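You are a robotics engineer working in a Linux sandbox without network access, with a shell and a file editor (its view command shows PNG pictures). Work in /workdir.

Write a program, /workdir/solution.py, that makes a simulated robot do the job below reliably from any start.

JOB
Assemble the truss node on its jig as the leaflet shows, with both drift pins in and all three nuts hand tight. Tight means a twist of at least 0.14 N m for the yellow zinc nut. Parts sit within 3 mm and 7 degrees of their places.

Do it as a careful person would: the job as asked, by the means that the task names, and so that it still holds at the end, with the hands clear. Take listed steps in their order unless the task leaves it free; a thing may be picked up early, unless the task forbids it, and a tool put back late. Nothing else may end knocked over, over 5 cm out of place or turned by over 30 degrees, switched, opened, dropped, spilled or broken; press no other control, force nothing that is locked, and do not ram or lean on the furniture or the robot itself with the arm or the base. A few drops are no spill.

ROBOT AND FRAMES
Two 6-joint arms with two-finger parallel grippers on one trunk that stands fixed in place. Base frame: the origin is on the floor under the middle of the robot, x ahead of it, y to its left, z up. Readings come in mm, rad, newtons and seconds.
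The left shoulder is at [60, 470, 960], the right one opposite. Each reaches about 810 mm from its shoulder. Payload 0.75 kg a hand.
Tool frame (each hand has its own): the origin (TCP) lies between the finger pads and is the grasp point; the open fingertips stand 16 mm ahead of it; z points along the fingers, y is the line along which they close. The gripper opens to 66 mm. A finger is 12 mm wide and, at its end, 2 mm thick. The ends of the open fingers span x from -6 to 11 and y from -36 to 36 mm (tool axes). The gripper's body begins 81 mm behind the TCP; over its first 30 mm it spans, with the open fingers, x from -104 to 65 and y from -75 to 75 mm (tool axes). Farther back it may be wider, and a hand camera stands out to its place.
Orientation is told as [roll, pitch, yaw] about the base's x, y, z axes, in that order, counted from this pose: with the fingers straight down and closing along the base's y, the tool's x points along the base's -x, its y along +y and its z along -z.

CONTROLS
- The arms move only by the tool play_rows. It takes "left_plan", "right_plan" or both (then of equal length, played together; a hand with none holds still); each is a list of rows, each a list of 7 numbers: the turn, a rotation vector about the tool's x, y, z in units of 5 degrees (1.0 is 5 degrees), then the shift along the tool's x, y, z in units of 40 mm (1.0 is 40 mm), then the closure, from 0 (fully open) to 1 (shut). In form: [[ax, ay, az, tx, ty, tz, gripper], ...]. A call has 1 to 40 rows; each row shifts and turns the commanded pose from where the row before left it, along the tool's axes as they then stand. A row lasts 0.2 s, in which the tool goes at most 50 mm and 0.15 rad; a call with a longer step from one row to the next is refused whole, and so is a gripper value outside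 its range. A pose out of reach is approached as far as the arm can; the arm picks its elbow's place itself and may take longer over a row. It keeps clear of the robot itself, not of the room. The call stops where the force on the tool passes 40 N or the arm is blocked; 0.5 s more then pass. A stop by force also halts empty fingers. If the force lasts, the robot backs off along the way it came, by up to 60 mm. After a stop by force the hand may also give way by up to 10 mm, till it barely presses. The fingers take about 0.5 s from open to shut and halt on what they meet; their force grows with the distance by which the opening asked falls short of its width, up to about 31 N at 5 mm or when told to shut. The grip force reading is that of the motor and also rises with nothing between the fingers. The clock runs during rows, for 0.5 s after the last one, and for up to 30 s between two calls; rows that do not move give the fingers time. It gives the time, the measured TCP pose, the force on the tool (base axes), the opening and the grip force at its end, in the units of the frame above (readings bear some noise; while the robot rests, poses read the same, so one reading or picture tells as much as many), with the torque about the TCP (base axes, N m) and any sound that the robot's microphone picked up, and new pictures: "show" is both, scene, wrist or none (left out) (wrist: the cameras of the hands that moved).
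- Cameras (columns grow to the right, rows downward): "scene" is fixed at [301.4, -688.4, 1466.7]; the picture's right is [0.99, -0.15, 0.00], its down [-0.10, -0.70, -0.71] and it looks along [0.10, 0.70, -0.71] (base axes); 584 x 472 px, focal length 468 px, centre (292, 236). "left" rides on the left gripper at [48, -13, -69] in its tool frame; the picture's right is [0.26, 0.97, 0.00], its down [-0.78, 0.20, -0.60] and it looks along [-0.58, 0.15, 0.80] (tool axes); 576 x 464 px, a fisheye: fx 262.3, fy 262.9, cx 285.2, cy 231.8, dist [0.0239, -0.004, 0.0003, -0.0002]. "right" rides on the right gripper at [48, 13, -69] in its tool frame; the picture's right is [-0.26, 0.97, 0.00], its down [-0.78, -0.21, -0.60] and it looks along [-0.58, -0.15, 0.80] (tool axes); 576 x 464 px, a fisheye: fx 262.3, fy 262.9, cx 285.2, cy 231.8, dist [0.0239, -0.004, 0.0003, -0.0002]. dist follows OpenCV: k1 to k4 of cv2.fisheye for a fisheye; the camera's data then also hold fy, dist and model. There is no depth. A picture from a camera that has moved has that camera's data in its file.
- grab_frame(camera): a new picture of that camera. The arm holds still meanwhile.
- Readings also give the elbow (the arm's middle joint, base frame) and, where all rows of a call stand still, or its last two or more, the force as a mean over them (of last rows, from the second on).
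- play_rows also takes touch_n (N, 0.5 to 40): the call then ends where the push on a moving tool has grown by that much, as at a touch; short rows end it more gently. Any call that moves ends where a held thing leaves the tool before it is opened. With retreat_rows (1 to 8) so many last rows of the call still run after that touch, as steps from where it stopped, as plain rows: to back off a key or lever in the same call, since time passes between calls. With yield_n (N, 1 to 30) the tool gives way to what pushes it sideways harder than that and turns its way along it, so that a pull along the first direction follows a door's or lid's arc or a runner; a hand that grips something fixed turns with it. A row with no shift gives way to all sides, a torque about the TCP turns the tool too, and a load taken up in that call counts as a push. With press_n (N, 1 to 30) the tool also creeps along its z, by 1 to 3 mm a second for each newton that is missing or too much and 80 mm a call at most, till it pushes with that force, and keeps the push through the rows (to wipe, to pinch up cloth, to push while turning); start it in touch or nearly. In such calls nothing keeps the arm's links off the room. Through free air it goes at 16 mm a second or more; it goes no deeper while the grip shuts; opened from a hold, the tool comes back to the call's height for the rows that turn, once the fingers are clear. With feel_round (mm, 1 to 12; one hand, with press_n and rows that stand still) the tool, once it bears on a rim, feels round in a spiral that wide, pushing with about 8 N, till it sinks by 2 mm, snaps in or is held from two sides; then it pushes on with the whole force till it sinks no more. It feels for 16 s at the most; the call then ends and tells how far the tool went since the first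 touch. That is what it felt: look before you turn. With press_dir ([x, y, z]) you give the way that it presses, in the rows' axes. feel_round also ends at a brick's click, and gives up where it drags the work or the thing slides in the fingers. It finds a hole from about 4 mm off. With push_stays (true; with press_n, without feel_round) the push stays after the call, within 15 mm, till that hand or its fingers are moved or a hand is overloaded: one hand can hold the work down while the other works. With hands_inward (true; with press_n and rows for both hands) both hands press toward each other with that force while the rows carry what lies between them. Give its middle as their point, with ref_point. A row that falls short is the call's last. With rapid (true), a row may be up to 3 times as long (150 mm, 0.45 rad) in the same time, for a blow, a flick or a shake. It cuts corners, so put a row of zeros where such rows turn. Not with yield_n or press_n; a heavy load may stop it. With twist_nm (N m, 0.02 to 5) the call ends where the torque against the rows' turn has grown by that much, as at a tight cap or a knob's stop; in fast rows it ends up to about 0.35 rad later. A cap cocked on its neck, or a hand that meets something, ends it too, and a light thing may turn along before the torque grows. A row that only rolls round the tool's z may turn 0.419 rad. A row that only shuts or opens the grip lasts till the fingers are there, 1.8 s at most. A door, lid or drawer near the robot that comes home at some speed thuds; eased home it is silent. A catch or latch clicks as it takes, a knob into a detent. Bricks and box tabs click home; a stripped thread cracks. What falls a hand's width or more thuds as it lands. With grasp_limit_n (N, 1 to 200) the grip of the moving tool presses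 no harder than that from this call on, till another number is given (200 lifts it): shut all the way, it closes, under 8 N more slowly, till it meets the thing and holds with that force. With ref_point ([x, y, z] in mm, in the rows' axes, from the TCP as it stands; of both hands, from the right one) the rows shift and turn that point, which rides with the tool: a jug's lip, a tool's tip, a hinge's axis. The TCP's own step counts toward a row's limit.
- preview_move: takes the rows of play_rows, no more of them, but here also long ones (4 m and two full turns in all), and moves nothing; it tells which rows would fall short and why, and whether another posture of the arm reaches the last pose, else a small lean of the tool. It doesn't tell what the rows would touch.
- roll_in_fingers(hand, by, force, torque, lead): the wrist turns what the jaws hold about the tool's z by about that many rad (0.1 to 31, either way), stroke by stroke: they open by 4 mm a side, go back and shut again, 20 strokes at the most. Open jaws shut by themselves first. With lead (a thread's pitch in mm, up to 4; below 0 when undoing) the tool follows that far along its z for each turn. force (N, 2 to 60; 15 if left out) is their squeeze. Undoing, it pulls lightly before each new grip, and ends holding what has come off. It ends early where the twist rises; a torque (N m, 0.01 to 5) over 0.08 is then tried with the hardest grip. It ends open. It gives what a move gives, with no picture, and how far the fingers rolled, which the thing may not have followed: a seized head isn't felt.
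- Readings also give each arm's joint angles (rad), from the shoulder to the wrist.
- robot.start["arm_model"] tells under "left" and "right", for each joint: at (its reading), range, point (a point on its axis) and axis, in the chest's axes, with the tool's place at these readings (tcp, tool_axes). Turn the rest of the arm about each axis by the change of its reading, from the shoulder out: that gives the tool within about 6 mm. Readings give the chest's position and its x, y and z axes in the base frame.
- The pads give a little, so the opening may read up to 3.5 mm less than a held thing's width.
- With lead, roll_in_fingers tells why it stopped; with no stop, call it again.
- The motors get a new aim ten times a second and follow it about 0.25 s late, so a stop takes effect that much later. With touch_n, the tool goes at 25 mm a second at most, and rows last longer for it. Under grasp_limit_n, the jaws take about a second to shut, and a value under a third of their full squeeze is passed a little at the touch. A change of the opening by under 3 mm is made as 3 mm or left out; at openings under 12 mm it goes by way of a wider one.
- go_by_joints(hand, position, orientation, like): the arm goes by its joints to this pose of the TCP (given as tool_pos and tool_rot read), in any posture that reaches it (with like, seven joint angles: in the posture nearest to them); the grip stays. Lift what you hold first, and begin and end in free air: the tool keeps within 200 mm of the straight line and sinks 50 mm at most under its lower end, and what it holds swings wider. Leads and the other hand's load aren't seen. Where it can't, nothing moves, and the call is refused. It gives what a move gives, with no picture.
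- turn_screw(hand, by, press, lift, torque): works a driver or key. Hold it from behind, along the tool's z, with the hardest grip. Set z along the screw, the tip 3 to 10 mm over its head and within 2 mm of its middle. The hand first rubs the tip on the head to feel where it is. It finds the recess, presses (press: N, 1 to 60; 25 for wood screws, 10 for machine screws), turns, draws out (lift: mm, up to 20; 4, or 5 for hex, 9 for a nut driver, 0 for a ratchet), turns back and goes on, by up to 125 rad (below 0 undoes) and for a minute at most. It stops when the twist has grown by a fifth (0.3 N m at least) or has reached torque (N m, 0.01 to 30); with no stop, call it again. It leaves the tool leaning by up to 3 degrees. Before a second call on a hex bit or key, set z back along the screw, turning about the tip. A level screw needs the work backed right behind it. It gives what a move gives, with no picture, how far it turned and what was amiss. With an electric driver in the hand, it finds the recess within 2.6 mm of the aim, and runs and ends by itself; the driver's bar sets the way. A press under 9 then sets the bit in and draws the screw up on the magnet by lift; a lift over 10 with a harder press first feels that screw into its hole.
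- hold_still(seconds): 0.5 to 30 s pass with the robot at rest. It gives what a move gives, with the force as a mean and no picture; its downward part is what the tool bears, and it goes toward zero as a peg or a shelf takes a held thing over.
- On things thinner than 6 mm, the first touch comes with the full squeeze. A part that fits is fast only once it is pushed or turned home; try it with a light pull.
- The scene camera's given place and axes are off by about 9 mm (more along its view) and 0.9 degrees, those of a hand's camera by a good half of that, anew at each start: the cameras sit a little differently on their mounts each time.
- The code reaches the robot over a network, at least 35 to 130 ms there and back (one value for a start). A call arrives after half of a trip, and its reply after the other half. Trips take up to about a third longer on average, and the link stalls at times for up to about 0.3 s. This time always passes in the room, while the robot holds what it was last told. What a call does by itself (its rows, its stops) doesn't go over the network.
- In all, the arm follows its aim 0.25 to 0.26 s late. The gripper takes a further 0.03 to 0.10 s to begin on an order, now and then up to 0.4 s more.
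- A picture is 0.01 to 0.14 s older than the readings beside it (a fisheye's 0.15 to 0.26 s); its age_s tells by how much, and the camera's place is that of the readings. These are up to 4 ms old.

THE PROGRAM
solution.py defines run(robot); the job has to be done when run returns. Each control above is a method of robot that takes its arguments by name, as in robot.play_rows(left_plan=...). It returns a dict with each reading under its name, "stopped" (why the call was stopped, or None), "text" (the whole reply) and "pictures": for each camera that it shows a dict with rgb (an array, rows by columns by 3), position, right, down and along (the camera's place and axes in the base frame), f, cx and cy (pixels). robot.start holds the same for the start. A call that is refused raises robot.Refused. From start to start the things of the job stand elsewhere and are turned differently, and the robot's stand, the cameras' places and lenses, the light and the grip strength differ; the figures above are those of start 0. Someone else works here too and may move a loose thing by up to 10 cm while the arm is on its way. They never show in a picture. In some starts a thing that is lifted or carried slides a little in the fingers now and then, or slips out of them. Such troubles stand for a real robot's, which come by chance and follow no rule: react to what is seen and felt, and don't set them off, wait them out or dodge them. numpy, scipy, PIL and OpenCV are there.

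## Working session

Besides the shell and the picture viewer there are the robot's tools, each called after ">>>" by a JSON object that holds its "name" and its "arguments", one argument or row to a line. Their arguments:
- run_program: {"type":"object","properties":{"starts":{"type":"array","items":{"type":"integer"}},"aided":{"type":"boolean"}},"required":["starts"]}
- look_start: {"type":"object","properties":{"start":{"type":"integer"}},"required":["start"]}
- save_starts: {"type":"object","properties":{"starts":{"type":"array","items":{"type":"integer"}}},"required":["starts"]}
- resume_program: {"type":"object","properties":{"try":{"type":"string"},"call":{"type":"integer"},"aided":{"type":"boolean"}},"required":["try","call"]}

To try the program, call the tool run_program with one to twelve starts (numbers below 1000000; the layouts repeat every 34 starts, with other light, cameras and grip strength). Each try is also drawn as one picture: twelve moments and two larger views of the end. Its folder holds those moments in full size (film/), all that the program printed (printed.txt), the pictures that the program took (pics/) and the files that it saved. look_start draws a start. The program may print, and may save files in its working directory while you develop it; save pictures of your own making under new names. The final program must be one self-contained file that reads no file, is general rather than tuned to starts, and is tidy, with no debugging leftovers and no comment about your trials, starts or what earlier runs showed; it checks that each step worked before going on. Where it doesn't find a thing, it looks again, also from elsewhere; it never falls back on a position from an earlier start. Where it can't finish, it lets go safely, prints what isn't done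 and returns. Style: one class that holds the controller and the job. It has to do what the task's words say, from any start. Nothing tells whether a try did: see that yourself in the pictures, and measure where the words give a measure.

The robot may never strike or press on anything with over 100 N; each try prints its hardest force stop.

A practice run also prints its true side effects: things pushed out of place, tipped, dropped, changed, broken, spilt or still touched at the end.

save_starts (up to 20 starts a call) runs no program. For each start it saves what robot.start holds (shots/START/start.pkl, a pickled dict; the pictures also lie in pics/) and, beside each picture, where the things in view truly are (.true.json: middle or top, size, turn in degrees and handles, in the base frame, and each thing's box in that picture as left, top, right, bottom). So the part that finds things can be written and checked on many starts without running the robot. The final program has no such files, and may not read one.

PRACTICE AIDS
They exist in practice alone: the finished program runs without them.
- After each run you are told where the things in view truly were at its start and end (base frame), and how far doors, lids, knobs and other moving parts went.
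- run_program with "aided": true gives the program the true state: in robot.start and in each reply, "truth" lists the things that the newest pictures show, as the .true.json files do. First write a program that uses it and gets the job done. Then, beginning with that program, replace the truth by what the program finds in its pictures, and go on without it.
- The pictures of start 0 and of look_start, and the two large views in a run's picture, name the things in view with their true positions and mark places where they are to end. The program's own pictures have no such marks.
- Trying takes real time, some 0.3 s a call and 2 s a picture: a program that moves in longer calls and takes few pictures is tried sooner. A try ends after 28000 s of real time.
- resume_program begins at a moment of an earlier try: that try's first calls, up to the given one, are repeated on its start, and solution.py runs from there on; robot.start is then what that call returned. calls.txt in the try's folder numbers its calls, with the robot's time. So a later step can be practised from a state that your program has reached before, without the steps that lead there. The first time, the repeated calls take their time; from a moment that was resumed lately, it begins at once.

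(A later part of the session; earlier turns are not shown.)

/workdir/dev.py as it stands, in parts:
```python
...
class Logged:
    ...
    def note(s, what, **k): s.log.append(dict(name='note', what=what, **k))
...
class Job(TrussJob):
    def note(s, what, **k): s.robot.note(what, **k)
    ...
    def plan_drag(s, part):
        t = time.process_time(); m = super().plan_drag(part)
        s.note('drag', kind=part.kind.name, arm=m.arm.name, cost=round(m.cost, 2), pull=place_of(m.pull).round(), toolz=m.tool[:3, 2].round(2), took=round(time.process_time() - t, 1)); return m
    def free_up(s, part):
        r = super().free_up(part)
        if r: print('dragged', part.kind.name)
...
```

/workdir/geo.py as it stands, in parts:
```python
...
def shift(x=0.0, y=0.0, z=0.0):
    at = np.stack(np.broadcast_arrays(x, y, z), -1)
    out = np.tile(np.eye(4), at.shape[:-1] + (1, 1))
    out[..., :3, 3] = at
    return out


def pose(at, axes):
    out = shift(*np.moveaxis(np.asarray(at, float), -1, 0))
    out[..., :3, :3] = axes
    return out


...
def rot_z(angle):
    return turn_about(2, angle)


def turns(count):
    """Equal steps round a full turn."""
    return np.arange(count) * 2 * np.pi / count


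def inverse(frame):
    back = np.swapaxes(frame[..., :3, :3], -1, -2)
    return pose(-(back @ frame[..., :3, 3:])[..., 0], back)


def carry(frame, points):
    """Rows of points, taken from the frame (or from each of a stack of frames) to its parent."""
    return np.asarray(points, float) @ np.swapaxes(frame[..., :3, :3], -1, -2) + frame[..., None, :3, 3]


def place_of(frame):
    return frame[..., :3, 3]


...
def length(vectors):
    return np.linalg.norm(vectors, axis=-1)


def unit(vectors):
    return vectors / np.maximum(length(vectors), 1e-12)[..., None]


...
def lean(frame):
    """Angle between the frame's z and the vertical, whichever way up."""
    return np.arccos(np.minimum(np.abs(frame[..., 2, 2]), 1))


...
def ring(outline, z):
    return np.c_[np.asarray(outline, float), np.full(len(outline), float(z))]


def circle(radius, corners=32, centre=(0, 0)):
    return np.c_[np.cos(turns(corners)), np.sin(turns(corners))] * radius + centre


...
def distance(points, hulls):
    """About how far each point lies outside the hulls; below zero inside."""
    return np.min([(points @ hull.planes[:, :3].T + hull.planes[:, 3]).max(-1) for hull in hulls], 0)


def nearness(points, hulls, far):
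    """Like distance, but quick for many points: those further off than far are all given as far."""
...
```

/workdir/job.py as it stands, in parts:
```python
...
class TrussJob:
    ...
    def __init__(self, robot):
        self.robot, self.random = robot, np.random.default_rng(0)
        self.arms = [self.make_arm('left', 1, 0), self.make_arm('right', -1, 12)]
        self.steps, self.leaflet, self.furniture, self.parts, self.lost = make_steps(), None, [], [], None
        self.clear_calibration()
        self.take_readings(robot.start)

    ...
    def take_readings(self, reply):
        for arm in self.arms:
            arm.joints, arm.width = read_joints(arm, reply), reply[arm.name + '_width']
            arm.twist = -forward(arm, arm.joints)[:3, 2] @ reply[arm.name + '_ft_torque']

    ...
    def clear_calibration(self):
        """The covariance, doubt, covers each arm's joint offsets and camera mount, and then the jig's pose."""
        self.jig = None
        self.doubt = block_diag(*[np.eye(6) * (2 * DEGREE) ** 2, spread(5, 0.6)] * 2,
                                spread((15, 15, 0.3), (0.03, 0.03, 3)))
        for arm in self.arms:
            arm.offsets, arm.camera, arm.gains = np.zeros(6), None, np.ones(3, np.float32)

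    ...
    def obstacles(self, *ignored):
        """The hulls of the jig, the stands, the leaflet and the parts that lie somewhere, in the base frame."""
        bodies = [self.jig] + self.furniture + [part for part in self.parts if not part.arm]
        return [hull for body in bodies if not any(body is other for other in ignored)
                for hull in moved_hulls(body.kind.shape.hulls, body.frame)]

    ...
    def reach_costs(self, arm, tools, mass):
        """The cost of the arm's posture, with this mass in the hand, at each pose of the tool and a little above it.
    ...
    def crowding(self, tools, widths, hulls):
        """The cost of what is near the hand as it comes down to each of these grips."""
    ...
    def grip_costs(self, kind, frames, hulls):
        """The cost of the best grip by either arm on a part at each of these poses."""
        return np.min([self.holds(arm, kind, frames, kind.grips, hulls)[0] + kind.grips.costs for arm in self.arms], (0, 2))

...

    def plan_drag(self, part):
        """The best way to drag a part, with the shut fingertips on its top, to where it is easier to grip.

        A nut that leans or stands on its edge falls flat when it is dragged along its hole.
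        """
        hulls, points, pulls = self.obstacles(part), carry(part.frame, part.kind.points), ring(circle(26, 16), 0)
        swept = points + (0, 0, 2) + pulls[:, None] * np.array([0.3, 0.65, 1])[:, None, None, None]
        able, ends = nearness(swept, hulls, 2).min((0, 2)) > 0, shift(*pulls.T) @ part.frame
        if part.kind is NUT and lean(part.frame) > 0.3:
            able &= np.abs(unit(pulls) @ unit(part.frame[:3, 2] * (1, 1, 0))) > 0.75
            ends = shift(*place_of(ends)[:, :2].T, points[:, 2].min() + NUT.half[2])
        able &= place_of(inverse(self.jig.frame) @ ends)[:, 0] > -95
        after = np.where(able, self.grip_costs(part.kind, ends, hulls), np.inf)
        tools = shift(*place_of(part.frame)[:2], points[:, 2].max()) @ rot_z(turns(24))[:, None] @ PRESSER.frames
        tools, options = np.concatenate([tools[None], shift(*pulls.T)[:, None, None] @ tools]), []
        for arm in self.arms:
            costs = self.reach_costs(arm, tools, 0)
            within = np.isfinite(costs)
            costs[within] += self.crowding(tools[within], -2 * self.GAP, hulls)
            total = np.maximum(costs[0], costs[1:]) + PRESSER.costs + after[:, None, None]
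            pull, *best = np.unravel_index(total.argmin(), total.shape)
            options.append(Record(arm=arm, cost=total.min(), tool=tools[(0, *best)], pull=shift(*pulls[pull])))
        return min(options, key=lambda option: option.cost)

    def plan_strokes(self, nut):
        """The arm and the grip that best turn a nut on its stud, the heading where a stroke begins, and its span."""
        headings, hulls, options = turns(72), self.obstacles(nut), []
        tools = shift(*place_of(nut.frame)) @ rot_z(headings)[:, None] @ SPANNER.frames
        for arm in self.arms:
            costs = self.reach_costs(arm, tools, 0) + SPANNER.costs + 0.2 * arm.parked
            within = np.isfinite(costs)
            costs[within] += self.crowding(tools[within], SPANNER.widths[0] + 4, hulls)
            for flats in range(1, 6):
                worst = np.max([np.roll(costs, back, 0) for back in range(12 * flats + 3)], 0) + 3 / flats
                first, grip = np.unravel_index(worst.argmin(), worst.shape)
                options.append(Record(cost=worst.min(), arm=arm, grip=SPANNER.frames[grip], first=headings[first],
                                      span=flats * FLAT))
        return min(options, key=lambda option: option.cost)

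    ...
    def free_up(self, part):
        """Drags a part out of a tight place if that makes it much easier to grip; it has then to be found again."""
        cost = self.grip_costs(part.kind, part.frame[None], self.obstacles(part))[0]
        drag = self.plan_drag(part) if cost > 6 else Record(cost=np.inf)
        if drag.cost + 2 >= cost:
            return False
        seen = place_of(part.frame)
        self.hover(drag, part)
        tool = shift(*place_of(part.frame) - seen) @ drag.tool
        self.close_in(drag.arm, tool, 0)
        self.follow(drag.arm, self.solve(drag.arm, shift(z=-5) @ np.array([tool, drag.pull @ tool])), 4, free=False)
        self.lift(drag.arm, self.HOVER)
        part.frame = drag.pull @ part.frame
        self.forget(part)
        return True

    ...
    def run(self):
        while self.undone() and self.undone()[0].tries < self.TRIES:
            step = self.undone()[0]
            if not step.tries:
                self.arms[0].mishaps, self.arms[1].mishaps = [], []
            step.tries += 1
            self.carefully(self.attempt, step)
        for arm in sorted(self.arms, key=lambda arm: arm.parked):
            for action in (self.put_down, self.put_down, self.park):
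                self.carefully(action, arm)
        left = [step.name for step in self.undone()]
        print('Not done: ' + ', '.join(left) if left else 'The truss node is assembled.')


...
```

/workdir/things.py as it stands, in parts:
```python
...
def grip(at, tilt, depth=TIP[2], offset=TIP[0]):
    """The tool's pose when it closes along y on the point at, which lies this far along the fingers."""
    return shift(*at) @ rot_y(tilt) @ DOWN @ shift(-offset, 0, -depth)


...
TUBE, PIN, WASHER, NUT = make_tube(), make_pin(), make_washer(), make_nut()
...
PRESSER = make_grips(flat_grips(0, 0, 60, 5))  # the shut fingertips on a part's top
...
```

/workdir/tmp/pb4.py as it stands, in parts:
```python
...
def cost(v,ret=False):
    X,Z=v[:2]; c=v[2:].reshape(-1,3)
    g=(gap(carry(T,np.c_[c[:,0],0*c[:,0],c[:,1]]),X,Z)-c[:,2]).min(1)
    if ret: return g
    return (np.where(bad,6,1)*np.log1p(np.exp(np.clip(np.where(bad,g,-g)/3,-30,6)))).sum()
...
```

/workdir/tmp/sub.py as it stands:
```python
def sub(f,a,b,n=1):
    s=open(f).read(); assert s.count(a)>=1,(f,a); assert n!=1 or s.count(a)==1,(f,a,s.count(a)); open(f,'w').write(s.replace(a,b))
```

```bash
cd /workdir && python show.py 033_start131 255 330 -v | grep -v "jig v" | sed 's/parts.*nut/parts .../' | cut -c1-210 | head -90
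```

```text
255 play_rows go/follow/follow/play 5 t 455.6 left [594.7, 21.0, 798.0] w 0.0 F [6.7, -6.4, -3.9] 
   go settle miss [ 0.41 -0.7   1.54] turn [ 0.1  -0.3  -0.18] z 799.0
256 go_by_joints go/follow/follow/jump 0 t 456.5 left [594.0, 22.1, 785.4] w 0.0 F [-6.4, 6.0, 1.3] 
   go settle miss [-0.34  0.45 -1.18] turn [-0.06  0.13 -0.22] z 789.0
257 play_rows free_up/follow/follow/play 15 t 460.1 left [616.7, 30.9, 769.1] w 0.0 F [-7.6, 7.3, 3.0] 
258 play_rows go/follow/follow/play 8 t 462.3 left [617.0, 30.1, 816.5] w 0.0 F [7.3, -7.1, -4.1] 
   go lift miss [ 0.26 -0.95  2.49] turn [ 0.22 -0.15 -0.14] z 816.8
== tube strut call 258 index 258
259 go_by_joints look_near/travel/set_aim/jump 0 t 463.1 left [616.7, 30.6, 816.3] w 0.0 F [5.1, -3.9, -4.3] 
260 play_rows travel/follow/follow/play 9 t 465.6 left [517.5, 50.1, 923.4] w 65.9 F [5.4, -5.4, -2.8] 
262 go_by_joints look_near/travel/set_aim/jump 0 t 466.6 left [517.4, 50.1, 923.6] w 65.9 F [5.2, -4.0, -0.9] 
263 play_rows travel/follow/follow/play 7 t 468.6 left [576.5, 128.9, 919.2] w 65.9 F [-5.0, 3.3, -0.6] 
   parts ...', [616.0, 20.0, 745.0], np.float32(0.77))]
   drag {'kind': 'nut', 'arm': 'left', 'cost': np.float64(7.99), 'pull': array([-10.,  24.,   0.]), 'toolz': array([ 0.61, -0.35, -0.71]), 'took': 0.2}
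   plan nut held False left cost 10.70 -> None [  0.  150.   56.9] toolz [ 0.45 -0.45 -0.77] took 0.5
265 go_by_joints hover/travel/set_aim/jump 0 t 473.2 left [576.2, 128.8, 918.6] w 65.9 F [-5.5, 2.7, -0.6] 
266 play_rows travel/follow/follow/play 9 t 475.6 left [608.6, 24.0, 803.1] w 65.9 F [-3.1, 2.0, 1.9] 
   inspect nut v267 share 0.85 n 76 change [-0.09  0.52  0.54] at [615.83  20.11 745.44] onjig [252.99  -8.03   5.39] yaw -76.2 lean 0.1
   plan nut held False left cost 10.34 -> None [  0.  150.   56.9] toolz [ 0.44 -0.47 -0.77] took 0.4
268 play_rows go/follow/follow/play 7 t 478.7 left [609.0, 25.3, 781.0] w 32.1 F [-3.2, 1.9, 2.4] 
   go close_in miss [ 1.01  0.52 -0.04] turn [ 0.15  0.16 -0.18] z 783.9
269 go_by_joints go/follow/follow/jump 0 t 479.5 left [609.4, 24.3, 771.7] w 32.1 F [2.6, -1.6, 2.2] 
   go settle miss [ 1.59 -0.36  2.79] turn [-0.2  -0.48 -0.13] z 771.9
270 play_rows go/follow/follow/play 4 t 480.9 left [606.9, 24.4, 778.8] w 32.1 F [6.6, -5.5, -3.9] 
   go settle miss [-1.08 -0.29 -0.27] turn [0.14 0.26 0.35] z 781.9
271 go_by_joints go/follow/follow/jump 0 t 481.8 left [606.1, 25.2, 766.6] w 32.1 F [-7.7, 5.7, 2.5] 
   go settle miss [-1.86  0.51 -2.5 ] turn [0.25 0.48 0.15] z 771.9
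272 play_rows go/follow/follow/play 6 t 483.6 left [607.0, 23.4, 780.3] w 32.1 F [7.4, -6.4, -4.0] 
   go settle miss [-0.91 -1.43  1.27] turn [ 0.38 -0.02  0.24] z 781.9
273 go_by_joints go/follow/follow/jump 0 t 484.5 left [607.7, 25.0, 769.4] w 32.1 F [-7.6, 4.5, 2.8] 
   go settle miss [-0.19  0.35  0.37] turn [-0.1   0.09 -0.07] z 771.9
274 play_rows go/follow/follow/play 7 t 486.5 left [608.0, 24.9, 756.6] w 32.1 F [-7.7, 5.9, 3.1] 
   go pick miss [ 0.18  0.26 -0.5 ] turn [-0.2   0.16 -0.06] z 759.9
275 play_rows move/pick/set_fingers/play 2 t 487.8 left [607.8, 22.6, 757.9] w 20.8 F [-0.5, 1.5, 1.0] 
276 play_rows go/follow/follow/play 7 t 489.8 left [608.8, 21.3, 796.5] w 20.8 F [10.8, -7.5, -5.5] 
   go lift miss [ 0.94 -1.49  3.75] turn [ 0.   -0.49  0.23] z 795.8
   held nut v277 share 0.74 n 57 change [0.8  0.12 0.86] [ 0.48 -0.37  0.72] w 20.8
   plan nut held True left cost 0.92 -> None [  0.  150.   56.9] toolz [ 0. -0.  1.] took 0.2
278 go_by_joints place/travel/set_aim/jump 0 t 491.2 left [608.0, 21.8, 796.2] w 20.8 F [4.6, -3.7, -3.1] 
279 play_rows travel/follow/follow/play 20 t 495.9 left [358.0, 184.1, 838.2] w 20.8 F [1.4, 0.3, 2.1] 
   held nut v280 share 0.23 n 19 change [ 0.09 -0.   -0.04] [-0.18 -0.43 -0.02] w 20.8
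281 play_rows go/follow/follow/play 7 t 498.4 left [357.9, 184.3, 817.4] w 20.8 F [1.9, -0.9, 1.7] 
   go place miss [ 1.06 -0.65  0.16] turn [-0.29 -0.25  0.27] z 818.3
282 play_rows go/follow/follow/play 5 t 500.1 left [357.3, 184.7, 811.1] w 20.8 F [-2.2, 1.8, 5.6] 
   go place miss [ 0.49 -0.16  1.2 ] turn [-0.15 -0.13  0.02] z 810.8
283 play_rows go/follow/follow/play 3 t 501.3 left [357.3, 184.7, 811.1] w 20.8 F [-0.3, 0.0, 7.9] 
   go place miss [ 0.47 -0.17  1.22] turn [-0.11 -0.15  0.02] z 810.8
284 play_rows place/let_go/set_fingers/play 2 t 502.9 left [357.3, 184.5, 811.2] w 31.9 F [0.0, -0.7, 1.2] 
285 play_rows go/follow/follow/play 8 t 505.1 left [355.5, 185.8, 853.8] w 31.9 F [0.8, -1.4, -3.9] 
   go let_go miss [-2.15  0.66 -1.74] turn [0.39 0.04 0.03] z 857.1
286 play_rows place/let_go/set_fingers/play 2 t 506.3 left [355.2, 186.5, 854.2] w 65.9 F [-0.5, -0.6, -2.2] 
== tube strut call 286 index 286
   plan tube strut held False left cost 4.71 -> tube strut [135.   0.  40.] toolz [ 0.21 -0.65 -0.73] took 3.4
287 go_by_joints hover/travel/set_aim/jump 0 t 510.6 left [356.1, 186.1, 855.2] w 65.9 F [0.7, -0.9, -2.8] 
288 play_rows travel/follow/follow/play 13 t 513.8 left [611.7, 215.5, 804.5] w 65.9 F [-6.5, 2.3, 3.2] 
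   inspect tube strut v289 share 0.80 n 102 change [-0.23  1.19  0.54] at [606.98 226.47 758.07] onjig [243.72 198.4   17.93] yaw -52.0 lean 9.7
   plan tube strut held False left cost 5.14 -> tube strut [135.   0.  40.] toolz [ 0.19 -0.66 -0.72] took 2.4
290 play_rows go/follow/follow/play 6 t 518.8 left [610.4, 218.0, 788.8] w 44.0 F [-7.8, 0.7, 2.0] 
   go close_in miss [-0.46 -0.5  -0.31] turn [-0.01  0.12  0.08] z 791.5
291 go_by_joints go/follow/follow/jump 0 t 519.6 left [609.7, 218.6, 776.5] w 44.0 F [-7.1, 2.0, 2.3] 
   go settle miss [-1.28  0.17 -0.66] turn [ 0.33  0.25 -0.03] z 779.5
292 play_rows go/follow/follow/play 5 t 521.4 left [612.8, 219.3, 789.1] w 44.0 F [6.8, -1.2, -4.8] 
   go settle miss [1.92 0.87 2.03] turn [-0.29 -0.05 -0.19] z 789.5
293 go_by_joints go/follow/follow/jump 0 t 522.3 left [611.5, 218.8, 778.0] w 44.0 F [-2.1, 0.3, 1.8] 
   go settle miss [0.77 0.43 0.85] turn [-0.32 -0.19 -0.  ] z 779.5
294 play_rows go/follow/follow/play 7 t 524.3 left [609.2, 218.5, 763.8] w 44.0 F [-8.2, 1.4, 2.7] 
   go pick miss [-1.65  0.2  -1.5 ] turn [-0.1   0.27 -0.17] z 767.5
295 play_rows move/pick/set_fingers/play 2 t 525.5 left [611.6, 220.1, 764.0] w 34.0 F [-8.2, 2.6, 3.6] 
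296 play_rows go/follow/follow/play 10 t 528.1 left [612.8, 219.8, 800.9] w 34.0 F [8.5, -2.7, -7.6] 
   go lift miss [ 1.13 -0.53  2.11] turn [-0.27  0.03  0.38] z 801.2
   held tube strut v297 share 0.42 n 75 change [ 0.94 -0.5   0.97] [-2.92 -0.81 -0.23] w 34.0
   plan tube strut held True left cost 0.47 -> tube strut [135.   0.  40.] toolz [-0.  0.  1.] took 0.0
298 go_by_joints place/travel/set_aim/jump 0 t 529.8 left [612.2, 219.7, 801.9] w 34.0 F [5.8, -2.0, -7.8] 
299 play_rows travel/follow/follow/play 30 t 536.5 left [506.1, 30.0, 839.6] w 34.0 F [0.5, -0.5, -1.3] 
   held tube strut v300 share 0.41 n 76 change [ 0.07 -0.01  0.  ] [ 0.05 -0.   -0.04] w 34.0
301 play_rows go/follow/follow/play 6 t 539.0 left [507.2, 33.6, 823.6] w 34.0 F [-0.8, 1.2, -2.2] 
   go place miss [ 0.39  1.03 -0.89] turn [0.02 0.02 0.11] z 824.9
   held tube strut v302 share 0.43 n 76 change [0.02 0.02 0.02] [ 0.02  0.03 -0.03] w 34.0
303 go_by_joints go/follow/follow/jump 0 t 540.4 left [507.6, 32.6, 816.0] w 34.0 F [-4.7, 6.3, -1.3] 
   go settle miss [0.81 0.12 1.35] turn [0.1  0.09 0.03] z 815.0
304 play_rows go/follow/follow/play 7 t 542.5 left [507.7, 31.6, 827.4] w 34.0 F [1.2, -0.8, -9.2] 
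   go settle miss [ 1.   -0.94  2.77] turn [-0.02 -0.23 -0.36] z 825.0
305 go_by_joints go/follow/follow/jump 0 t 543.3 left [506.6, 31.0, 816.3] w 34.0 F [0.5, -0.5, -1.8] 
   go settle miss [-0.15 -1.6   1.71] turn [ 0.54 -0.19 -0.33] z 815.0
306 play_rows go/follow/follow/play 7 t 545.4 left [507.2, 31.1, 827.5] w 34.0 F [1.1, -0.7, -7.5] 
   go settle miss [ 0.5  -1.49  2.86] turn [ 0.11 -0.11 -0.27] z 825.0
307 go_by_joints go/follow/follow/jump 0 t 546.2 left [507.4, 32.0, 814.9] w 34.0 F [0.3, -1.1, -1.9] 
   go settle miss [ 0.63 -0.43  0.2 ] turn [-0.07 -0.14  0.01] z 815.0
308 play_rows go/follow/follow/play 7 t 548.2 left [507.2, 32.0, 828.6] w 34.0 F [5.6, -7.5, -8.9] 
   go settle miss [ 0.53 -0.56  4.01] turn [ 0.2  -0.39 -0.15] z 825.0
```

```bash
cd /workdir && python show.py 033_start131 320 372 -v | grep -v "jig v\|go settle\|go close" | sed "s/parts.*('long/parts (long/" | cut -c1-230 | tail -n +8 | head -60
```

```text
   go pick miss [-0.23 -0.49  0.03] turn [ 0.24  0.1  -0.14] z 776.1
326 play_rows move/pick/set_fingers/play 2 t 575.2 left [471.2, 426.1, 775.3] w 39.7 F [-2.2, -0.1, 3.0] 
327 play_rows go/follow/follow/play 7 t 577.2 left [472.5, 426.1, 811.5] w 39.7 F [-0.1, 0.6, -8.4] 
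   go lift miss [ 1.21 -0.28  1.36] turn [0.25 0.04 0.16] z 810.9
   held long brace v328 share 0.89 n 145 change [ 0.1  -0.01 -0.22] [ 0.37  0.32 -0.05] w 39.7
   plan long brace held True left cost 0.06 -> long brace [113.14 113.14  40.  ] toolz [-0. -0.  1.] took 0.0
329 go_by_joints place/travel/set_aim/jump 0 t 578.3 left [473.3, 426.0, 812.5] w 39.7 F [-0.6, 0.8, -7.8] 
330 play_rows travel/follow/follow/play 15 t 580.5 left [504.5, 319.3, 828.7] w 0.0 F [-1.3, 0.5, -1.0] stopped in row 6 (left hand): the held thing left the tool; the commanded pose is now the measured one
331 go_by_joints follow/play/set_aim/jump 0 t 581.5 left [504.6, 319.2, 829.0] w 0.0 F [-0.6, 0.4, -3.7] 
   mishap {}
332 play_rows recover/recover/set_fingers/play 2 t 582.8 left [505.2, 318.9, 830.1] w 10.0 F [-1.8, 0.6, -2.2] 
== long brace call 332 index 332
333 go_by_joints look_near/travel/set_aim/jump 0 t 583.6 left [505.4, 318.8, 830.4] w 10.0 F [-1.0, 1.5, -2.6] 
334 play_rows travel/follow/follow/play 16 t 587.4 left [489.1, 269.0, 951.4] w 65.9 F [3.3, -1.0, -1.5] 
336 go_by_joints look_near/travel/set_aim/jump 0 t 588.5 left [489.1, 268.5, 952.3] w 65.9 F [3.4, -0.7, -1.5] 
337 play_rows travel/follow/follow/play 7 t 590.5 left [519.5, 361.7, 948.3] w 65.9 F [2.5, -0.8, 3.4] 
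   parts (long brace', [498.0, 358.0, 766.0], np.float32(1.0))]
   drag {'kind': 'long brace', 'arm': 'left', 'cost': np.float64(0.05), 'pull': array([-24., -10.,   0.]), 'toolz': array([ 0., -0., -1.]), 'took': 1.3}
339 go_by_joints hover/travel/set_aim/jump 0 t 595.0 left [518.9, 361.8, 947.4] w 65.9 F [0.4, -0.2, 1.2] 
340 play_rows travel/follow/follow/play 7 t 597.0 left [498.6, 356.6, 850.9] w 65.9 F [0.5, -0.3, 1.5] 
   inspect long brace v341 share 0.70 n 128 change [-0.18  0.91  0.32] at [497.95 359.03 766.32] onjig [134.37 330.75  26.18] yaw 70.3 lean 14.2
342 play_rows go/follow/follow/play 7 t 599.5 left [498.6, 359.7, 831.3] w 0.0 F [1.8, -0.7, 2.4] 
343 go_by_joints go/follow/follow/jump 0 t 600.3 left [498.3, 359.0, 818.1] w 0.0 F [1.1, -0.3, 2.5] 
344 play_rows free_up/follow/follow/play 15 t 604.0 left [476.1, 348.4, 802.0] w 0.0 F [6.6, -1.9, -2.6] 
345 play_rows go/follow/follow/play 8 t 606.2 left [475.6, 348.5, 846.9] w 0.0 F [1.0, 0.5, -2.8] 
   go lift miss [-0.76 -0.1  -0.06] turn [0.08 0.12 0.03] z 848.5
== long brace call 345 index 345
346 go_by_joints look_near/travel/set_aim/jump 0 t 607.0 left [475.8, 348.4, 847.2] w 0.0 F [0.7, -0.1, -3.7] 
347 play_rows travel/follow/follow/play 8 t 609.2 left [457.4, 303.7, 948.0] w 65.9 F [0.2, 0.4, -3.5] 
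349 go_by_joints look_near/travel/set_aim/jump 0 t 610.5 left [457.7, 303.4, 948.6] w 65.9 F [1.7, 0.1, -2.9] 
350 play_rows travel/follow/follow/play 7 t 612.5 left [484.7, 398.6, 949.3] w 65.9 F [-3.3, 0.5, 1.1] 
   parts (long brace', [498.0, 359.0, 766.0], np.float32(0.85))]
   drag {'kind': 'long brace', 'arm': 'left', 'cost': np.float64(0.05), 'pull': array([-24., -10.,   0.]), 'toolz': array([ 0., -0., -1.]), 'took': 1.2}
352 go_by_joints hover/travel/set_aim/jump 0 t 616.6 left [485.1, 398.7, 949.2] w 65.9 F [-2.9, 1.2, -1.1] 
353 play_rows travel/follow/follow/play 8 t 618.8 left [498.1, 359.3, 851.0] w 65.9 F [-0.5, -0.3, 1.7] 
   inspect long brace v354 share 0.72 n 130 change [0.04 0.51 0.09] at [498.25 359.22 766.35] onjig [134.64 330.95  26.21] yaw 70.1 lean 13.9
355 play_rows go/follow/follow/play 7 t 621.2 left [498.3, 357.9, 830.0] w 0.0 F [1.4, 0.7, 1.4] 
356 go_by_joints go/follow/follow/jump 0 t 622.0 left [499.0, 359.2, 818.5] w 0.0 F [0.8, 1.2, 2.2] 
357 play_rows free_up/follow/follow/play 15 t 625.6 left [474.7, 349.6, 801.8] w 0.0 F [6.6, -1.9, -2.8] 
358 play_rows go/follow/follow/play 8 t 627.9 left [474.5, 349.2, 847.5] w 0.0 F [-0.1, 0.2, -3.3] 
   go lift miss [-0.47 -0.61  0.7 ] turn [0.12 0.12 0.13] z 848.3
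== long brace call 358 index 358
359 go_by_joints look_near/travel/set_aim/jump 0 t 628.7 left [474.7, 349.2, 847.8] w 0.0 F [0.2, 0.0, -3.1] 
360 play_rows travel/follow/follow/play 8 t 630.9 left [457.3, 303.8, 948.5] w 65.6 F [-0.4, -0.3, -3.4] 
362 go_by_joints look_near/travel/set_aim/jump 0 t 632.1 left [457.5, 303.7, 949.0] w 65.6 F [-0.1, -0.7, -3.5] 
363 play_rows travel/follow/follow/play 7 t 634.1 left [485.5, 399.6, 951.1] w 65.6 F [3.4, 0.0, -1.1] 
   parts (long brace', [499.0, 359.0, 763.0], np.float32(0.92))]
   drag {'kind': 'long brace', 'arm': 'left', 'cost': np.float64(0.05), 'pull': array([-24., -10.,   0.]), 'toolz': array([ 0., -0., -1.]), 'took': 1.3}
365 go_by_joints hover/travel/set_aim/jump 0 t 637.7 left [485.8, 399.7, 952.3] w 65.6 F [2.2, -1.0, -0.6] 
366 play_rows travel/follow/follow/play 8 t 639.9 left [498.8, 358.7, 846.5] w 65.6 F [0.7, 0.1, 2.4] 
   inspect long brace v367 share 0.71 n 128 change [-0.93  0.59  3.01] at [498.18 359.18 766.44] onjig [134.55 330.92  26.32] yaw 70.1 lean 14.1
368 play_rows go/follow/follow/play 6 t 642.0 left [498.6, 359.4, 826.3] w 0.0 F [0.9, -0.1, 1.9] 
369 go_by_joints go/follow/follow/jump 0 t 642.8 left [498.8, 358.9, 816.0] w 0.0 F [0.2, 0.1, 1.6] 
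370 play_rows free_up/follow/follow/play 15 t 646.4 left [475.0, 349.5, 798.1] w 0.0 F [6.2, -2.2, -2.6] 
371 play_rows go/follow/follow/play 8 t 648.7 left [474.6, 349.4, 842.5] w 0.0 F [-0.2, 0.0, -4.4] 
   go lift miss [-0.65 -0.25 -0.62] turn [-0.14 -0.14  0.04] z 844.7
== long brace call 371 index 371
372 go_by_joints look_near/travel/set_aim/jump 0 t 649.5 left [475.0, 349.3, 843.3] w 0.0 F [-0.6, 0.3, -3.5] 
```

```bash
cd /workdir && python show.py 033_start129 0 999 -q | grep -v "jig v\|held " | sed 's/parts.*(.nut/parts ...(nut/' | cut -c1-200 | tail -42
```

```text
   inspect washer v288 share 0.72 n 50 change [-0.81  0.37  1.01] at [ 434.54 -300.2   758.81] onjig [  76.63 -376.76   18.8 ] yaw -146.6 lean 0.0
   enter {'ok': True, 'misses': 0}
   inspect washer v309 share 0.59 n 24 change [-0.2   0.32  0.26] at [426.96   9.73 785.82] onjig [ 66.99 -66.85  45.76] yaw -45.0 lean 0.5
== middle nut call 309 index 309
   inspect nut v312 share 0.85 n 75 change [ 0.75 -0.82 -0.29] at [ 637.41 -276.01  744.91] onjig [ 279.44 -351.17    4.85] yaw 84.4 lean 0.0
   enter {'ok': True, 'misses': 0}
   inspect nut v340 share 0.85 n 67 change [-0.16  0.02  0.19] at [435.2   76.56 802.28] onjig [74.84  0.02 62.19] yaw 40.3 lean 0.9
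== middle nut call 340 index 340
   strokes {'arm': 'left', 'cost': np.float64(1.04), 'tilt': 0, 'span': 240}
   proof {'twist': np.float64(0.4), 'width': 18.1}
   inspect nut v404 share 0.71 n 57 change [ 0.12 -0.01  0.24] at [435.49  76.51 792.32] onjig [75.13 -0.02 52.24] yaw -159.0 lean 0.1
== left nut call 404 index 404
   inspect nut v407 share 0.44 n 30 change [-0.47  0.59  2.15] at [ 320.   -116.16  750.8 ] onjig [ -39.02 -193.51   10.77] yaw -5.3 lean 33.6
   mishap {}
== left nut call 408 index 408
   parts ...(nut', [320.0, -119.0, 747.0], np.float32(0.66))]
   inspect nut v419 share 0.83 n 66 change [-0.09  0.32  0.74] at [ 498.58 -383.05  745.18] onjig [ 141.41 -459.16    5.15] yaw -96.5 lean 0.0
== left nut call 434 index 434
   inspect nut v439 share 0.72 n 64 change [1.59 0.5  0.41] at [361.35 -12.44 797.35] onjig [  1.59 -89.49  57.31] yaw -0.7 lean 0.0
   enter {'ok': True, 'misses': 0}
   inspect nut v459 share 0.75 n 59 change [-0.06  0.1   0.11] at [427.95 143.87 802.19] onjig [67.12 67.27 62.11] yaw -15.3 lean 0.3
== left nut call 459 index 459
   strokes {'arm': 'left', 'cost': np.float64(0.84), 'tilt': 0, 'span': 240}
   proof {'twist': np.float64(0.43), 'width': 18.3}
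   inspect nut v521 share 0.32 n 27 change [ 0.    0.14 -0.14] at [428.01 143.92 791.94] onjig [67.18 67.32 51.86] yaw -155.4 lean 0.1
== right nut call 521 index 521
   drag {'kind': 'nut', 'arm': 'right', 'cost': np.float64(2.55), 'pull': array([-24.,  10.,   0.]), 'toolz': array([ 0.,  0., -1.]), 'took': 5.3}
   inspect nut v526 share 0.63 n 55 change [-0.16  2.71  2.55] at [ 319.41 -116.68  749.38] onjig [ -39.6  -194.01    9.37] yaw 72.0 lean 33.5
== right nut call 530 index 530
   parts ...(nut', [318.0, -117.0, 749.0], np.float32(0.44))]
   inspect nut v539 share 0.63 n 56 change [-0.39  0.86  2.57] at [ 317.36 -116.41  751.17] onjig [ -41.7  -193.77   11.19] yaw -172.8 lean 44.0
561 go_by_joints go/follow/follow/jump 0 t 1250.9 right [430.6, 6.5, 820.2] w 18.1 F [-1.8, -1.6, -2.2] stopped (right hand): the force on the tool passed its limit at 40 N (the readings are from afte
   mishap {}
== right nut call 562 index 562
   enter {'ok': True, 'misses': 0}
   inspect nut v581 share 0.85 n 58 change [-0.36 -0.07 -0.18] at [426.73   9.33 801.81] onjig [ 66.82 -67.24  61.82] yaw -4.7 lean 0.4
== right nut call 581 index 581
   strokes {'arm': 'left', 'cost': np.float64(1.93), 'tilt': 10, 'span': 120}
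669 play_rows swing/follow/follow/play 40 t 1534.0 left [430.8, 15.6, 807.1] w 18.1 F [1.7, -2.9, -2.0] stopped in row 3 (left hand): the torque grew by the amount asked; the commanded pose is now the
   proof {'twist': np.float64(0.03), 'width': 18.1}
   proof {'twist': np.float64(0.53), 'width': 19.1}
   inspect nut v699 share 0.87 n 60 change [-0.03  0.03  0.08] at [427.06   9.42 792.07] onjig [ 67.15 -67.14  52.08] yaw -100.7 lean 0.2
```

```bash
cd /workdir && for r in 43 47 50; do echo == $r; python show.py 033_start$r 0 999 -q | grep -v "jig v\|held " | sed 's/parts.*(.nut/parts ...(nut/' | grep -B5 -A5 "mishap\|noplan" | cut -c1-170 | grep -B5 -A5 -v "enter\|mishap\|==\|plan \|inspect\|^--" | head -40; done
```

```text
== 43
496 play_rows swing/follow/follow/play 35 t 1118.2 left [426.4, 142.7, 804.6] w 17.9 F [-4.0, 2.3, -0.3] stopped in row 22 (left hand): the torque grew by the amount aske
   proof {'twist': np.float64(0.5), 'width': 18.2}
   inspect nut v506 share 0.71 n 49 change [-0.06  0.02 -0.21] at [427.55 145.17 791.9 ] onjig [67.12 67.19 51.79] yaw -116.2 lean 0.2
== right nut call 506 index 506
   drag {'kind': 'nut', 'arm': 'left', 'cost': np.float64(inf), 'pull': array([26.,  0.,  0.]), 'toolz': array([ 0.87,  0.  , -0.5 ]), 'took': 0.2}
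   mishap {}
== right nut call 506 index 506
   parts ...(nut', [730.0, -298.0, 747.0], np.float32(0.78))]
   inspect nut v517 share 0.92 n 72 change [ 3.05  1.6  -3.47] at [ 733.   -296.19  743.78] onjig [ 374.05 -373.2     4.23] yaw -15.2 lean 6.8
   mishap {}
== right nut call 528 index 528
   parts ...(nut', [732.0, -297.0, 743.0], np.float32(0.66))]
   inspect nut v537 share 1.00 n 54 change [0.12 1.02 0.46] at [ 732.24 -296.22  743.25] onjig [ 373.29 -373.23    3.7 ] yaw 167.5 lean 0.3
   inspect nut v540 share 0.80 n 71 change [-0.31 -0.03 -1.41] at [ 731.93 -296.25  741.84] onjig [ 372.98 -373.26    2.29] yaw 168.8 lean 0.1
   enter {'ok': True, 'misses': 0}
== 47
== 50
   inspect washer v299 share 0.58 n 23 change [0.51 0.62 0.22] at [435.1   19.18 786.21] onjig [ 67.66 -66.59  45.7 ] yaw -45.0 lean 0.1
== middle nut call 299 index 299
   inspect nut v304 share 0.93 n 73 change [-0.55  0.4   0.45] at [624.35 138.68 746.56] onjig [258.46  50.4    5.91] yaw -138.7 lean 0.0
   mishap {}
== middle nut call 314 index 314
   parts ...(nut', [647.0, 81.0, 747.0], np.float32(0.8))]
   inspect nut v323 share 0.92 n 73 change [-0.46  0.05  0.  ] at [552.23  16.16 757.91] onjig [184.73 -71.17  17.29] yaw -100.9 lean 0.0
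   enter {'ok': True, 'misses': 0}
   inspect nut v345 share 0.94 n 74 change [-0.2   0.04  0.27] at [441.3   85.92 802.79] onjig [74.81  0.04 62.26] yaw -120.2 lean 0.7
```

```bash
cd /workdir && python show.py 033_start129 537 565 -v | sed 's/parts.*(.nut/parts ...(nut/' | cut -c1-200; echo; python show.py 033_start50 300 322 -v | sed 's/parts.*(.nut/parts ...(nut/' | cut -c1-200
```

```text
537 go_by_joints hover/travel/set_aim/jump 0 t 1218.3 right [248.5, -75.6, 948.9] w 65.7 F [1.1, -0.1, 2.5] 
538 play_rows travel/follow/follow/play 14 t 1221.7 right [318.6, -115.3, 806.5] w 65.7 F [0.1, 1.0, 1.2] 
   jig v539 share 0.75 n 151 change [ 0.17 -0.15 -0.19] [ 0.   -0.03 -0.08]
   inspect nut v539 share 0.63 n 56 change [-0.39  0.86  2.57] at [ 317.36 -116.41  751.17] onjig [ -41.7  -193.77   11.19] yaw -172.8 lean 44.0
   plan nut held False right cost 2.22 -> right nut [ 67.18 -67.18  52.  ] toolz [ 0.35 -0.27 -0.9 ] took 0.0
540 play_rows go/follow/follow/play 8 t 1224.5 right [312.1, -114.2, 785.8] w 28.8 F [-2.5, -3.4, 2.1] 
   go close_in miss [ 0.23 -1.2   0.2 ] turn [-0.07 -0.17 -0.02] z 788.7
541 go_by_joints go/follow/follow/jump 0 t 1225.3 right [311.9, -114.0, 772.8] w 28.8 F [-1.8, -4.7, 1.8] 
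   go settle miss [-0.07 -0.94 -0.83] turn [ 0.12 -0.01 -0.01] z 776.7
542 play_rows go/follow/follow/play 5 t 1226.9 right [311.8, -112.0, 786.3] w 28.8 F [0.7, 0.8, -3.8] 
   go settle miss [-0.11  1.06  2.63] turn [-0.27  0.08  0.32] z 786.7
543 go_by_joints go/follow/follow/jump 0 t 1227.7 right [312.3, -110.8, 774.6] w 28.8 F [-1.9, -1.6, 2.4] 
   go settle miss [0.29 2.43 0.85] turn [-0.61  0.04 -0.04] z 776.7
544 play_rows go/follow/follow/play 5 t 1229.3 right [311.9, -112.8, 786.9] w 28.8 F [0.9, 4.0, -3.6] 
   go settle miss [0.   0.18 3.28] turn [-0.11  0.01  0.05] z 786.7
545 go_by_joints go/follow/follow/jump 0 t 1230.1 right [311.6, -115.0, 773.2] w 28.8 F [0.1, 0.6, 1.6] 
   go settle miss [-0.35 -2.07 -0.39] turn [0.48 0.02 0.15] z 776.7
546 play_rows go/follow/follow/play 5 t 1231.7 right [312.2, -111.2, 786.9] w 28.8 F [0.8, 2.2, -3.9] 
   go settle miss [0.23 1.83 3.2 ] turn [-0.39  0.11  0.33] z 786.7
547 go_by_joints go/follow/follow/jump 0 t 1232.5 right [312.1, -113.2, 773.7] w 28.8 F [0.3, -0.3, 2.4] 
   go settle miss [ 0.14 -0.18  0.06] turn [ 0.07 -0.04 -0.25] z 776.7
548 play_rows go/follow/follow/play 6 t 1234.3 right [311.4, -114.4, 760.3] w 28.8 F [1.2, 0.6, 1.6] 
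   go pick miss [-0.66 -1.24 -1.44] turn [ 0.05  0.05 -0.43] z 764.7
549 play_rows move/pick/set_fingers/play 2 t 1235.4 right [311.3, -114.7, 760.1] w 18.3 F [-1.3, -1.7, 5.5] 
550 play_rows go/follow/follow/play 7 t 1237.4 right [310.5, -113.5, 796.6] w 18.3 F [-0.4, 0.3, -3.6] 
   go lift miss [-0.61  0.87  1.61] turn [-0.23  0.15  0.1 ] z 798.1
   jig v551 share 0.71 n 34 change [ 0.37 -0.5  -0.21] [0.04 0.1  0.05]
   held nut v551 share 0.30 n 19 change [0.56 0.51 0.32] [ 1.14  1.01 -1.16] w 18.3
   plan nut held True right cost 0.66 -> right nut [ 67.18 -67.18  52.  ] toolz [0. 0. 1.] took 0.0
552 go_by_joints place/travel/set_aim/jump 0 t 1238.6 right [310.9, -112.7, 797.8] w 18.3 F [0.1, -0.7, -3.6] 
553 play_rows travel/follow/follow/play 19 t 1243.0 right [432.6, 4.4, 841.8] w 18.3 F [0.4, 1.1, 2.3] 
   jig v554 share 0.69 n 122 change [-1.29  0.59  0.73] [-0.15 -0.24  0.12]
   held nut v554 share 0.20 n 14 change [ 0.07  0.14 -0.08] [ 0.88 -0.22  0.55] w 18.3
555 play_rows go/follow/follow/play 4 t 1244.7 right [430.1, 6.6, 830.7] w 18.3 F [2.3, 1.7, 1.6] 
   go place miss [-0.49 -0.88 -1.78] turn [ 0.42 -0.35  0.07] z 828.0
   jig v556 share 0.72 n 120 change [ 0.03 -0.02  0.05] [-0.01 -0.05 -0.01]
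   held nut v556 share 0.22 n 15 change [-0.03  0.05 -0.08] [0.47 0.23 0.09] w 18.3
557 go_by_joints go/follow/follow/jump 0 t 1245.9 right [431.0, 7.3, 824.7] w 18.3 F [0.2, 1.3, 1.9] 
   go settle miss [ 0.29 -0.02  2.35] turn [0.15 0.02 0.07] z 817.9
558 play_rows go/follow/follow/play 4 t 1247.3 right [429.3, 5.7, 832.4] w 18.3 F [1.3, 1.5, -3.7] 
   go settle miss [-1.31 -1.69  0.02] turn [ 0.23 -0.09  0.27] z 827.9
559 go_by_joints go/follow/follow/jump 0 t 1248.1 right [432.8, 7.9, 822.1] w 18.3 F [-3.4, -4.1, 1.5] 
   go settle miss [ 2.17  0.74 -0.2 ] turn [-0.59  0.02  0.14] z 817.9
560 play_rows go/follow/follow/play 5 t 1249.7 right [430.6, 8.9, 837.1] w 18.3 F [1.1, 0.9, -2.1] 
   go settle miss [0.02 1.78 4.72] turn [-0.24  0.47  0.05] z 827.9
561 go_by_joints go/follow/follow/jump 0 t 1250.9 right [430.6, 6.5, 820.2] w 18.1 F [-1.8, -1.6, -2.2] stopped (right hand): the force on the tool passed its limit at 40 N (the readings are from afte
   mishap {}
562 play_rows go/follow/follow/play 7 t 1252.9 right [433.3, 9.2, 872.7] w 18.1 F [0.9, 1.8, -3.6] 
   go lift miss [ 3.55  3.22 17.43] turn [-1.68  0.8  -0.91] z 850.8
== right nut call 562 index 562
   plan nut held True right cost 0.91 -> right nut [ 67.18 -67.18  52.  ] toolz [0. 0. 1.] took 0.0
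563 go_by_joints place/travel/set_aim/jump 0 t 1253.7 right [433.5, 9.2, 873.3] w 18.1 F [-1.3, -1.0, -2.6] 
564 play_rows travel/follow/follow/play 40 t 1262.3 right [422.0, 7.2, 842.1] w 18.1 F [6.2, 7.4, -2.0] 
565 play_rows travel/follow/follow/play 4 t 1263.6 right [421.2, 7.5, 841.7] w 18.1 F [4.8, 8.1, -2.7] 

300 go_by_joints park/travel/set_aim/jump 0 t 565.3 right [434.3, 11.4, 845.2] w 66.1 F [0.6, -0.3, -3.4] 
301 play_rows travel/follow/follow/play 20 t 570.0 right [320.7, -460.4, 948.0] w 66.1 F [5.2, 0.0, 0.4] 
302 go_by_joints hover/travel/set_aim/jump 0 t 570.8 left [327.6, 444.6, 949.7] w 65.8 F [-0.3, -0.9, 1.1] 
303 play_rows travel/follow/follow/play 18 t 575.0 left [616.8, 131.7, 804.4] w 65.8 F [-6.8, 4.1, 1.9] 
   jig v304 share 0.90 n 32 change [-0.72  0.07 -0.56] [-0.02 -0.13  0.13]
   inspect nut v304 share 0.93 n 73 change [-0.55  0.4   0.45] at [624.35 138.68 746.56] onjig [258.46  50.4    5.91] yaw -138.7 lean 0.0
   plan nut held False left cost 1.56 -> middle nut [75. -0. 52.] toolz [ 0.4  -0.13 -0.91] took 0.1
305 play_rows go/follow/follow/play 6 t 577.4 left [616.7, 132.4, 784.8] w 29.0 F [-0.1, 0.6, 1.7] 
   go close_in miss [-0.47  0.12 -0.54] turn [-0.04 -0.05 -0.31] z 785.4
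306 go_by_joints go/follow/follow/jump 0 t 578.3 left [615.9, 132.3, 771.0] w 29.0 F [-7.1, 3.9, 2.3] 
   go settle miss [-1.36 -0.08 -2.44] turn [0.23 0.46 0.1 ] z 773.4
307 play_rows go/follow/follow/play 6 t 580.1 left [616.2, 132.9, 784.6] w 29.0 F [3.3, -1.5, -3.6] 
   go settle miss [-1.01  0.57  1.25] turn [ 0.15  0.16 -0.13] z 783.4
308 go_by_joints go/follow/follow/jump 0 t 581.0 left [617.1, 133.3, 772.8] w 29.0 F [-6.8, 4.1, 1.8] 
   go settle miss [-0.08  1.01 -0.54] turn [-0.16  0.07 -0.1 ] z 773.4
309 play_rows go/follow/follow/play 5 t 582.6 left [618.3, 130.5, 787.4] w 29.0 F [2.4, -1.8, -3.6] 
   go settle miss [ 1.2  -1.85  4.09] turn [ 0.31 -0.47  0.1 ] z 783.4
310 go_by_joints go/follow/follow/jump 0 t 583.5 left [617.3, 131.4, 774.2] w 29.0 F [0.1, 0.5, 1.4] 
   go settle miss [ 0.13 -0.92  0.85] turn [ 0.14 -0.06  0.18] z 773.4
311 play_rows go/follow/follow/play 7 t 585.5 left [617.2, 131.4, 761.2] w 29.0 F [0.9, -0.9, 1.6] 
   go pick miss [-0.01 -0.97 -0.15] turn [ 0.22 -0.17  0.16] z 761.4
312 play_rows move/pick/set_fingers/play 2 t 586.7 left [617.2, 132.2, 760.1] w 0.0 F [1.1, -0.1, 1.7] 
   mishap {}
313 play_rows recover/recover/set_fingers/play 2 t 587.9 left [616.0, 133.1, 759.2] w 9.9 F [-8.2, 5.5, 3.5] 
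314 play_rows go/follow/follow/play 7 t 589.9 left [616.1, 130.6, 799.3] w 9.9 F [3.3, -2.4, -3.7] 
   go lift miss [ 0.29 -2.56  5.2 ] turn [ 0.35 -0.53  0.05] z 794.2
== middle nut call 314 index 314
315 go_by_joints look_near/travel/set_aim/jump 0 t 590.7 left [615.8, 130.8, 799.6] w 9.9 F [1.5, -0.6, -3.6] 
316 play_rows travel/follow/follow/play 9 t 593.1 left [538.1, 122.0, 940.0] w 66.1 F [8.4, -5.9, -0.1] 
   jig v317 share 0.62 n 144 change [0.17 0.08 0.21] [ 0.    0.04 -0.06]
318 go_by_joints look_near/travel/set_aim/jump 0 t 594.2 left [537.3, 122.6, 940.0] w 66.1 F [5.4, -2.7, -2.1] 
319 play_rows travel/follow/follow/play 7 t 596.2 left [590.5, 207.2, 938.5] w 66.1 F [-7.0, 3.5, -1.7] 
   jig v320 share 0.66 n 135 change [ 0.08 -0.11  0.09] [0.01 0.01 0.  ]
   parts ...(nut', [647.0, 81.0, 747.0], np.float32(0.8))]
   plan nut held False left cost 1.76 -> middle nut [75. -0. 52.] toolz [ 0.32 -0.27 -0.91] took 0.2
   plan nut held False right cost 1.82 -> middle nut [75. -0. 52.] toolz [ 0.01  0.5  -0.87] took 0.2
   plan nut held False left cost inf -> middle nut [75. -0. 52.] toolz [ 0.15 -0.55 -0.82] took 0.5
   plan nut held False left cost 1.76 -> middle nut [75. -0. 52.] toolz [ 0.32 -0.27 -0.91] took 0.2
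321 go_by_joints hover/travel/set_aim/jump 0 t 600.5 left [591.0, 207.0, 938.3] w 66.1 F [2.1, -1.4, 2.4] 
322 play_rows travel/follow/follow/play 11 t 603.3 left [544.4, 10.5, 819.3] w 66.1 F [-6.3, 6.0, 1.1] 
```

```bash
cd /workdir && cat > tmp/e.py <<'EOF'
exec(open('tmp/sub.py').read())
s = open('job.py').read()
a = s.index('    def plan_drag(self, part):'); b = s.index('    def plan_strokes(self, nut):')
s = s[:a] + '''    def pulls_at(self, part, point, hulls):
        """The ways to pull a part by this point: each shift, the pose in which it leaves the part, and its cost.

        A nut that leans or stands on its edge falls flat when it is pulled along its hole.
        """
        kind, lever, shares = part.kind, point - place_of(part.frame), np.linspace(0, 1, 5)[:, None]
        pulls = ring(np.vstack([circle(26, 16), circle(50, 16)]), 0)
        spins = np.cross(lever, pulls)[:, 2] / (lever @ lever + kind.half[0] ** 2 / 3)
        ways = pose(point + shares[..., None] * pulls, rot_z(shares * spins)[..., :3, :3]) @ shift(*-point) @ part.frame
        room, ends = nearness(carry(ways, kind.points) + (0, 0, 2), hulls, 2).min(-1), ways[-1]
        able = (room.min(0) > np.minimum(room[0], 1) - 1) & (place_of(inverse(self.jig.frame) @ ends)[:, 0] > -95)
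        if kind is NUT and lean(part.frame) > 0.3:
            able &= np.abs(unit(pulls) @ unit(part.frame[:3, 2] * (1, 1, 0))) > 0.75
            ends = shift(*place_of(ends)[:, :2].T, carry(part.frame, kind.points)[:, 2].min() + kind.half[2])
        costs = self.grip_costs(kind, ends[able], hulls) + length(pulls[able]) / 50
        return shift(*pulls[able].T), ends[able], costs + self.random.uniform(0, 0.8, len(costs))

    def plan_drag(self, part):
        """The best way to drag a part, with the shut fingertips in a hole or on top, to where it is easier to grip."""
        hulls, options = self.obstacles(part), [Record(cost=np.inf)]
        for point in carry(part.frame, [(x, 0, 0) for x in part.kind.holes or [0]]):
            pulls, ends, after = self.pulls_at(part, point, hulls)
            column = point + np.outer(np.arange(0, 45, 0.5), (0, 0, 1))
            top = column[distance(carry(inverse(part.frame), column), part.kind.shape.hulls) < 0][-1]
            tools = shift(*top) @ rot_z(turns(24))[:, None] @ PRESSER.frames
            tools = np.concatenate([tools[None], pulls[:, None, None] @ tools])
            for arm in self.arms if len(pulls) else []:
                costs = self.reach_costs(arm, tools, 0)
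                within = np.isfinite(costs)
                costs[within] += self.crowding(tools[within], -2 * self.GAP, hulls)
                total = np.maximum(costs[0], costs[1:]) + PRESSER.costs + after[:, None, None]
                pull, *best = np.unravel_index(total.argmin(), total.shape)
                options.append(Record(arm=arm, cost=total.min(), tool=tools[(0, *best)], pull=pulls[pull], end=ends[pull]))
        return min(options, key=lambda option: option.cost)

''' + s[b:]
open('job.py', 'w').write(s)
sub('job.py', '''        if drag.cost + 2 >= cost:
            return False
''', '''        if drag.cost + 1 + self.drags >= cost:
            return False
        self.drags += 1
''')
sub('job.py', "shift(z=-5) @ np.array([tool, drag.pull @ tool])), 4, free=False)", "shift(z=-9) @ np.array([tool, drag.pull @ tool])), 4, free=False)")
sub('job.py', "        part.frame = drag.pull @ part.frame\n", "        part.frame = drag.end\n")
sub('job.py', "self.arms[0].mishaps, self.arms[1].mishaps = [], []", "self.arms[0].mishaps, self.arms[1].mishaps, self.drags = [], [], 0")
sub('job.py', '''        self.clear_calibration()
        self.take_readings(robot.start)''', '''        self.drags = 0
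        self.clear_calibration()
        self.take_readings(robot.start)''')
sub('dev.py', "        s.note('drag', kind", "        if hasattr(m, 'arm'): s.note('drag', kind")
sub('dev.py', "took=round(time.process_time() - t, 1)); return m\n    def free_up", "took=round(time.process_time() - t, 1))\n        return m\n    def free_up")
EOF
python tmp/e.py; cat tmp/d1.py res.sh
```

```text
import sys; sys.path.append('tmp')
from p2 import *
def rest(run,call):
    j=restore(run,call)
    for a in j.arms: a.mishaps=[]
    return j
if __name__=='__main__':
  for run,call in (('028_start63',34),('028_start65',None),('028_start62',488)):
    if call is None: call=[e['call'] for e in load(run) if e.get('what')=='checkpoint'][2]
    j=rest(run,call)
    for p in j.parts:
        if p.kind is NUT and not p.step:
            t=time.time(); c=j.grip_costs(NUT,p.frame[None],j.obstacles(p))[0]; d=j.plan_drag(p)
            print(run,call,place_of(inverse(j.jig.frame)@p.frame),'grip %.1f'%c,'drag %.1f'%d.cost,d.arm.name,place_of(d.pull),d.tool[:3,2],'%.1fs'%(time.time()-t))
#!/bin/bash
# res.sh RUN CALL [more files]: build a dev solution that restores that checkpoint
cd /workdir; echo "RESUME = ('$1', $2)" > tmp/resume.py; shift; shift; ./mk.sh dev.py tmp/resume.py "$@"
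```

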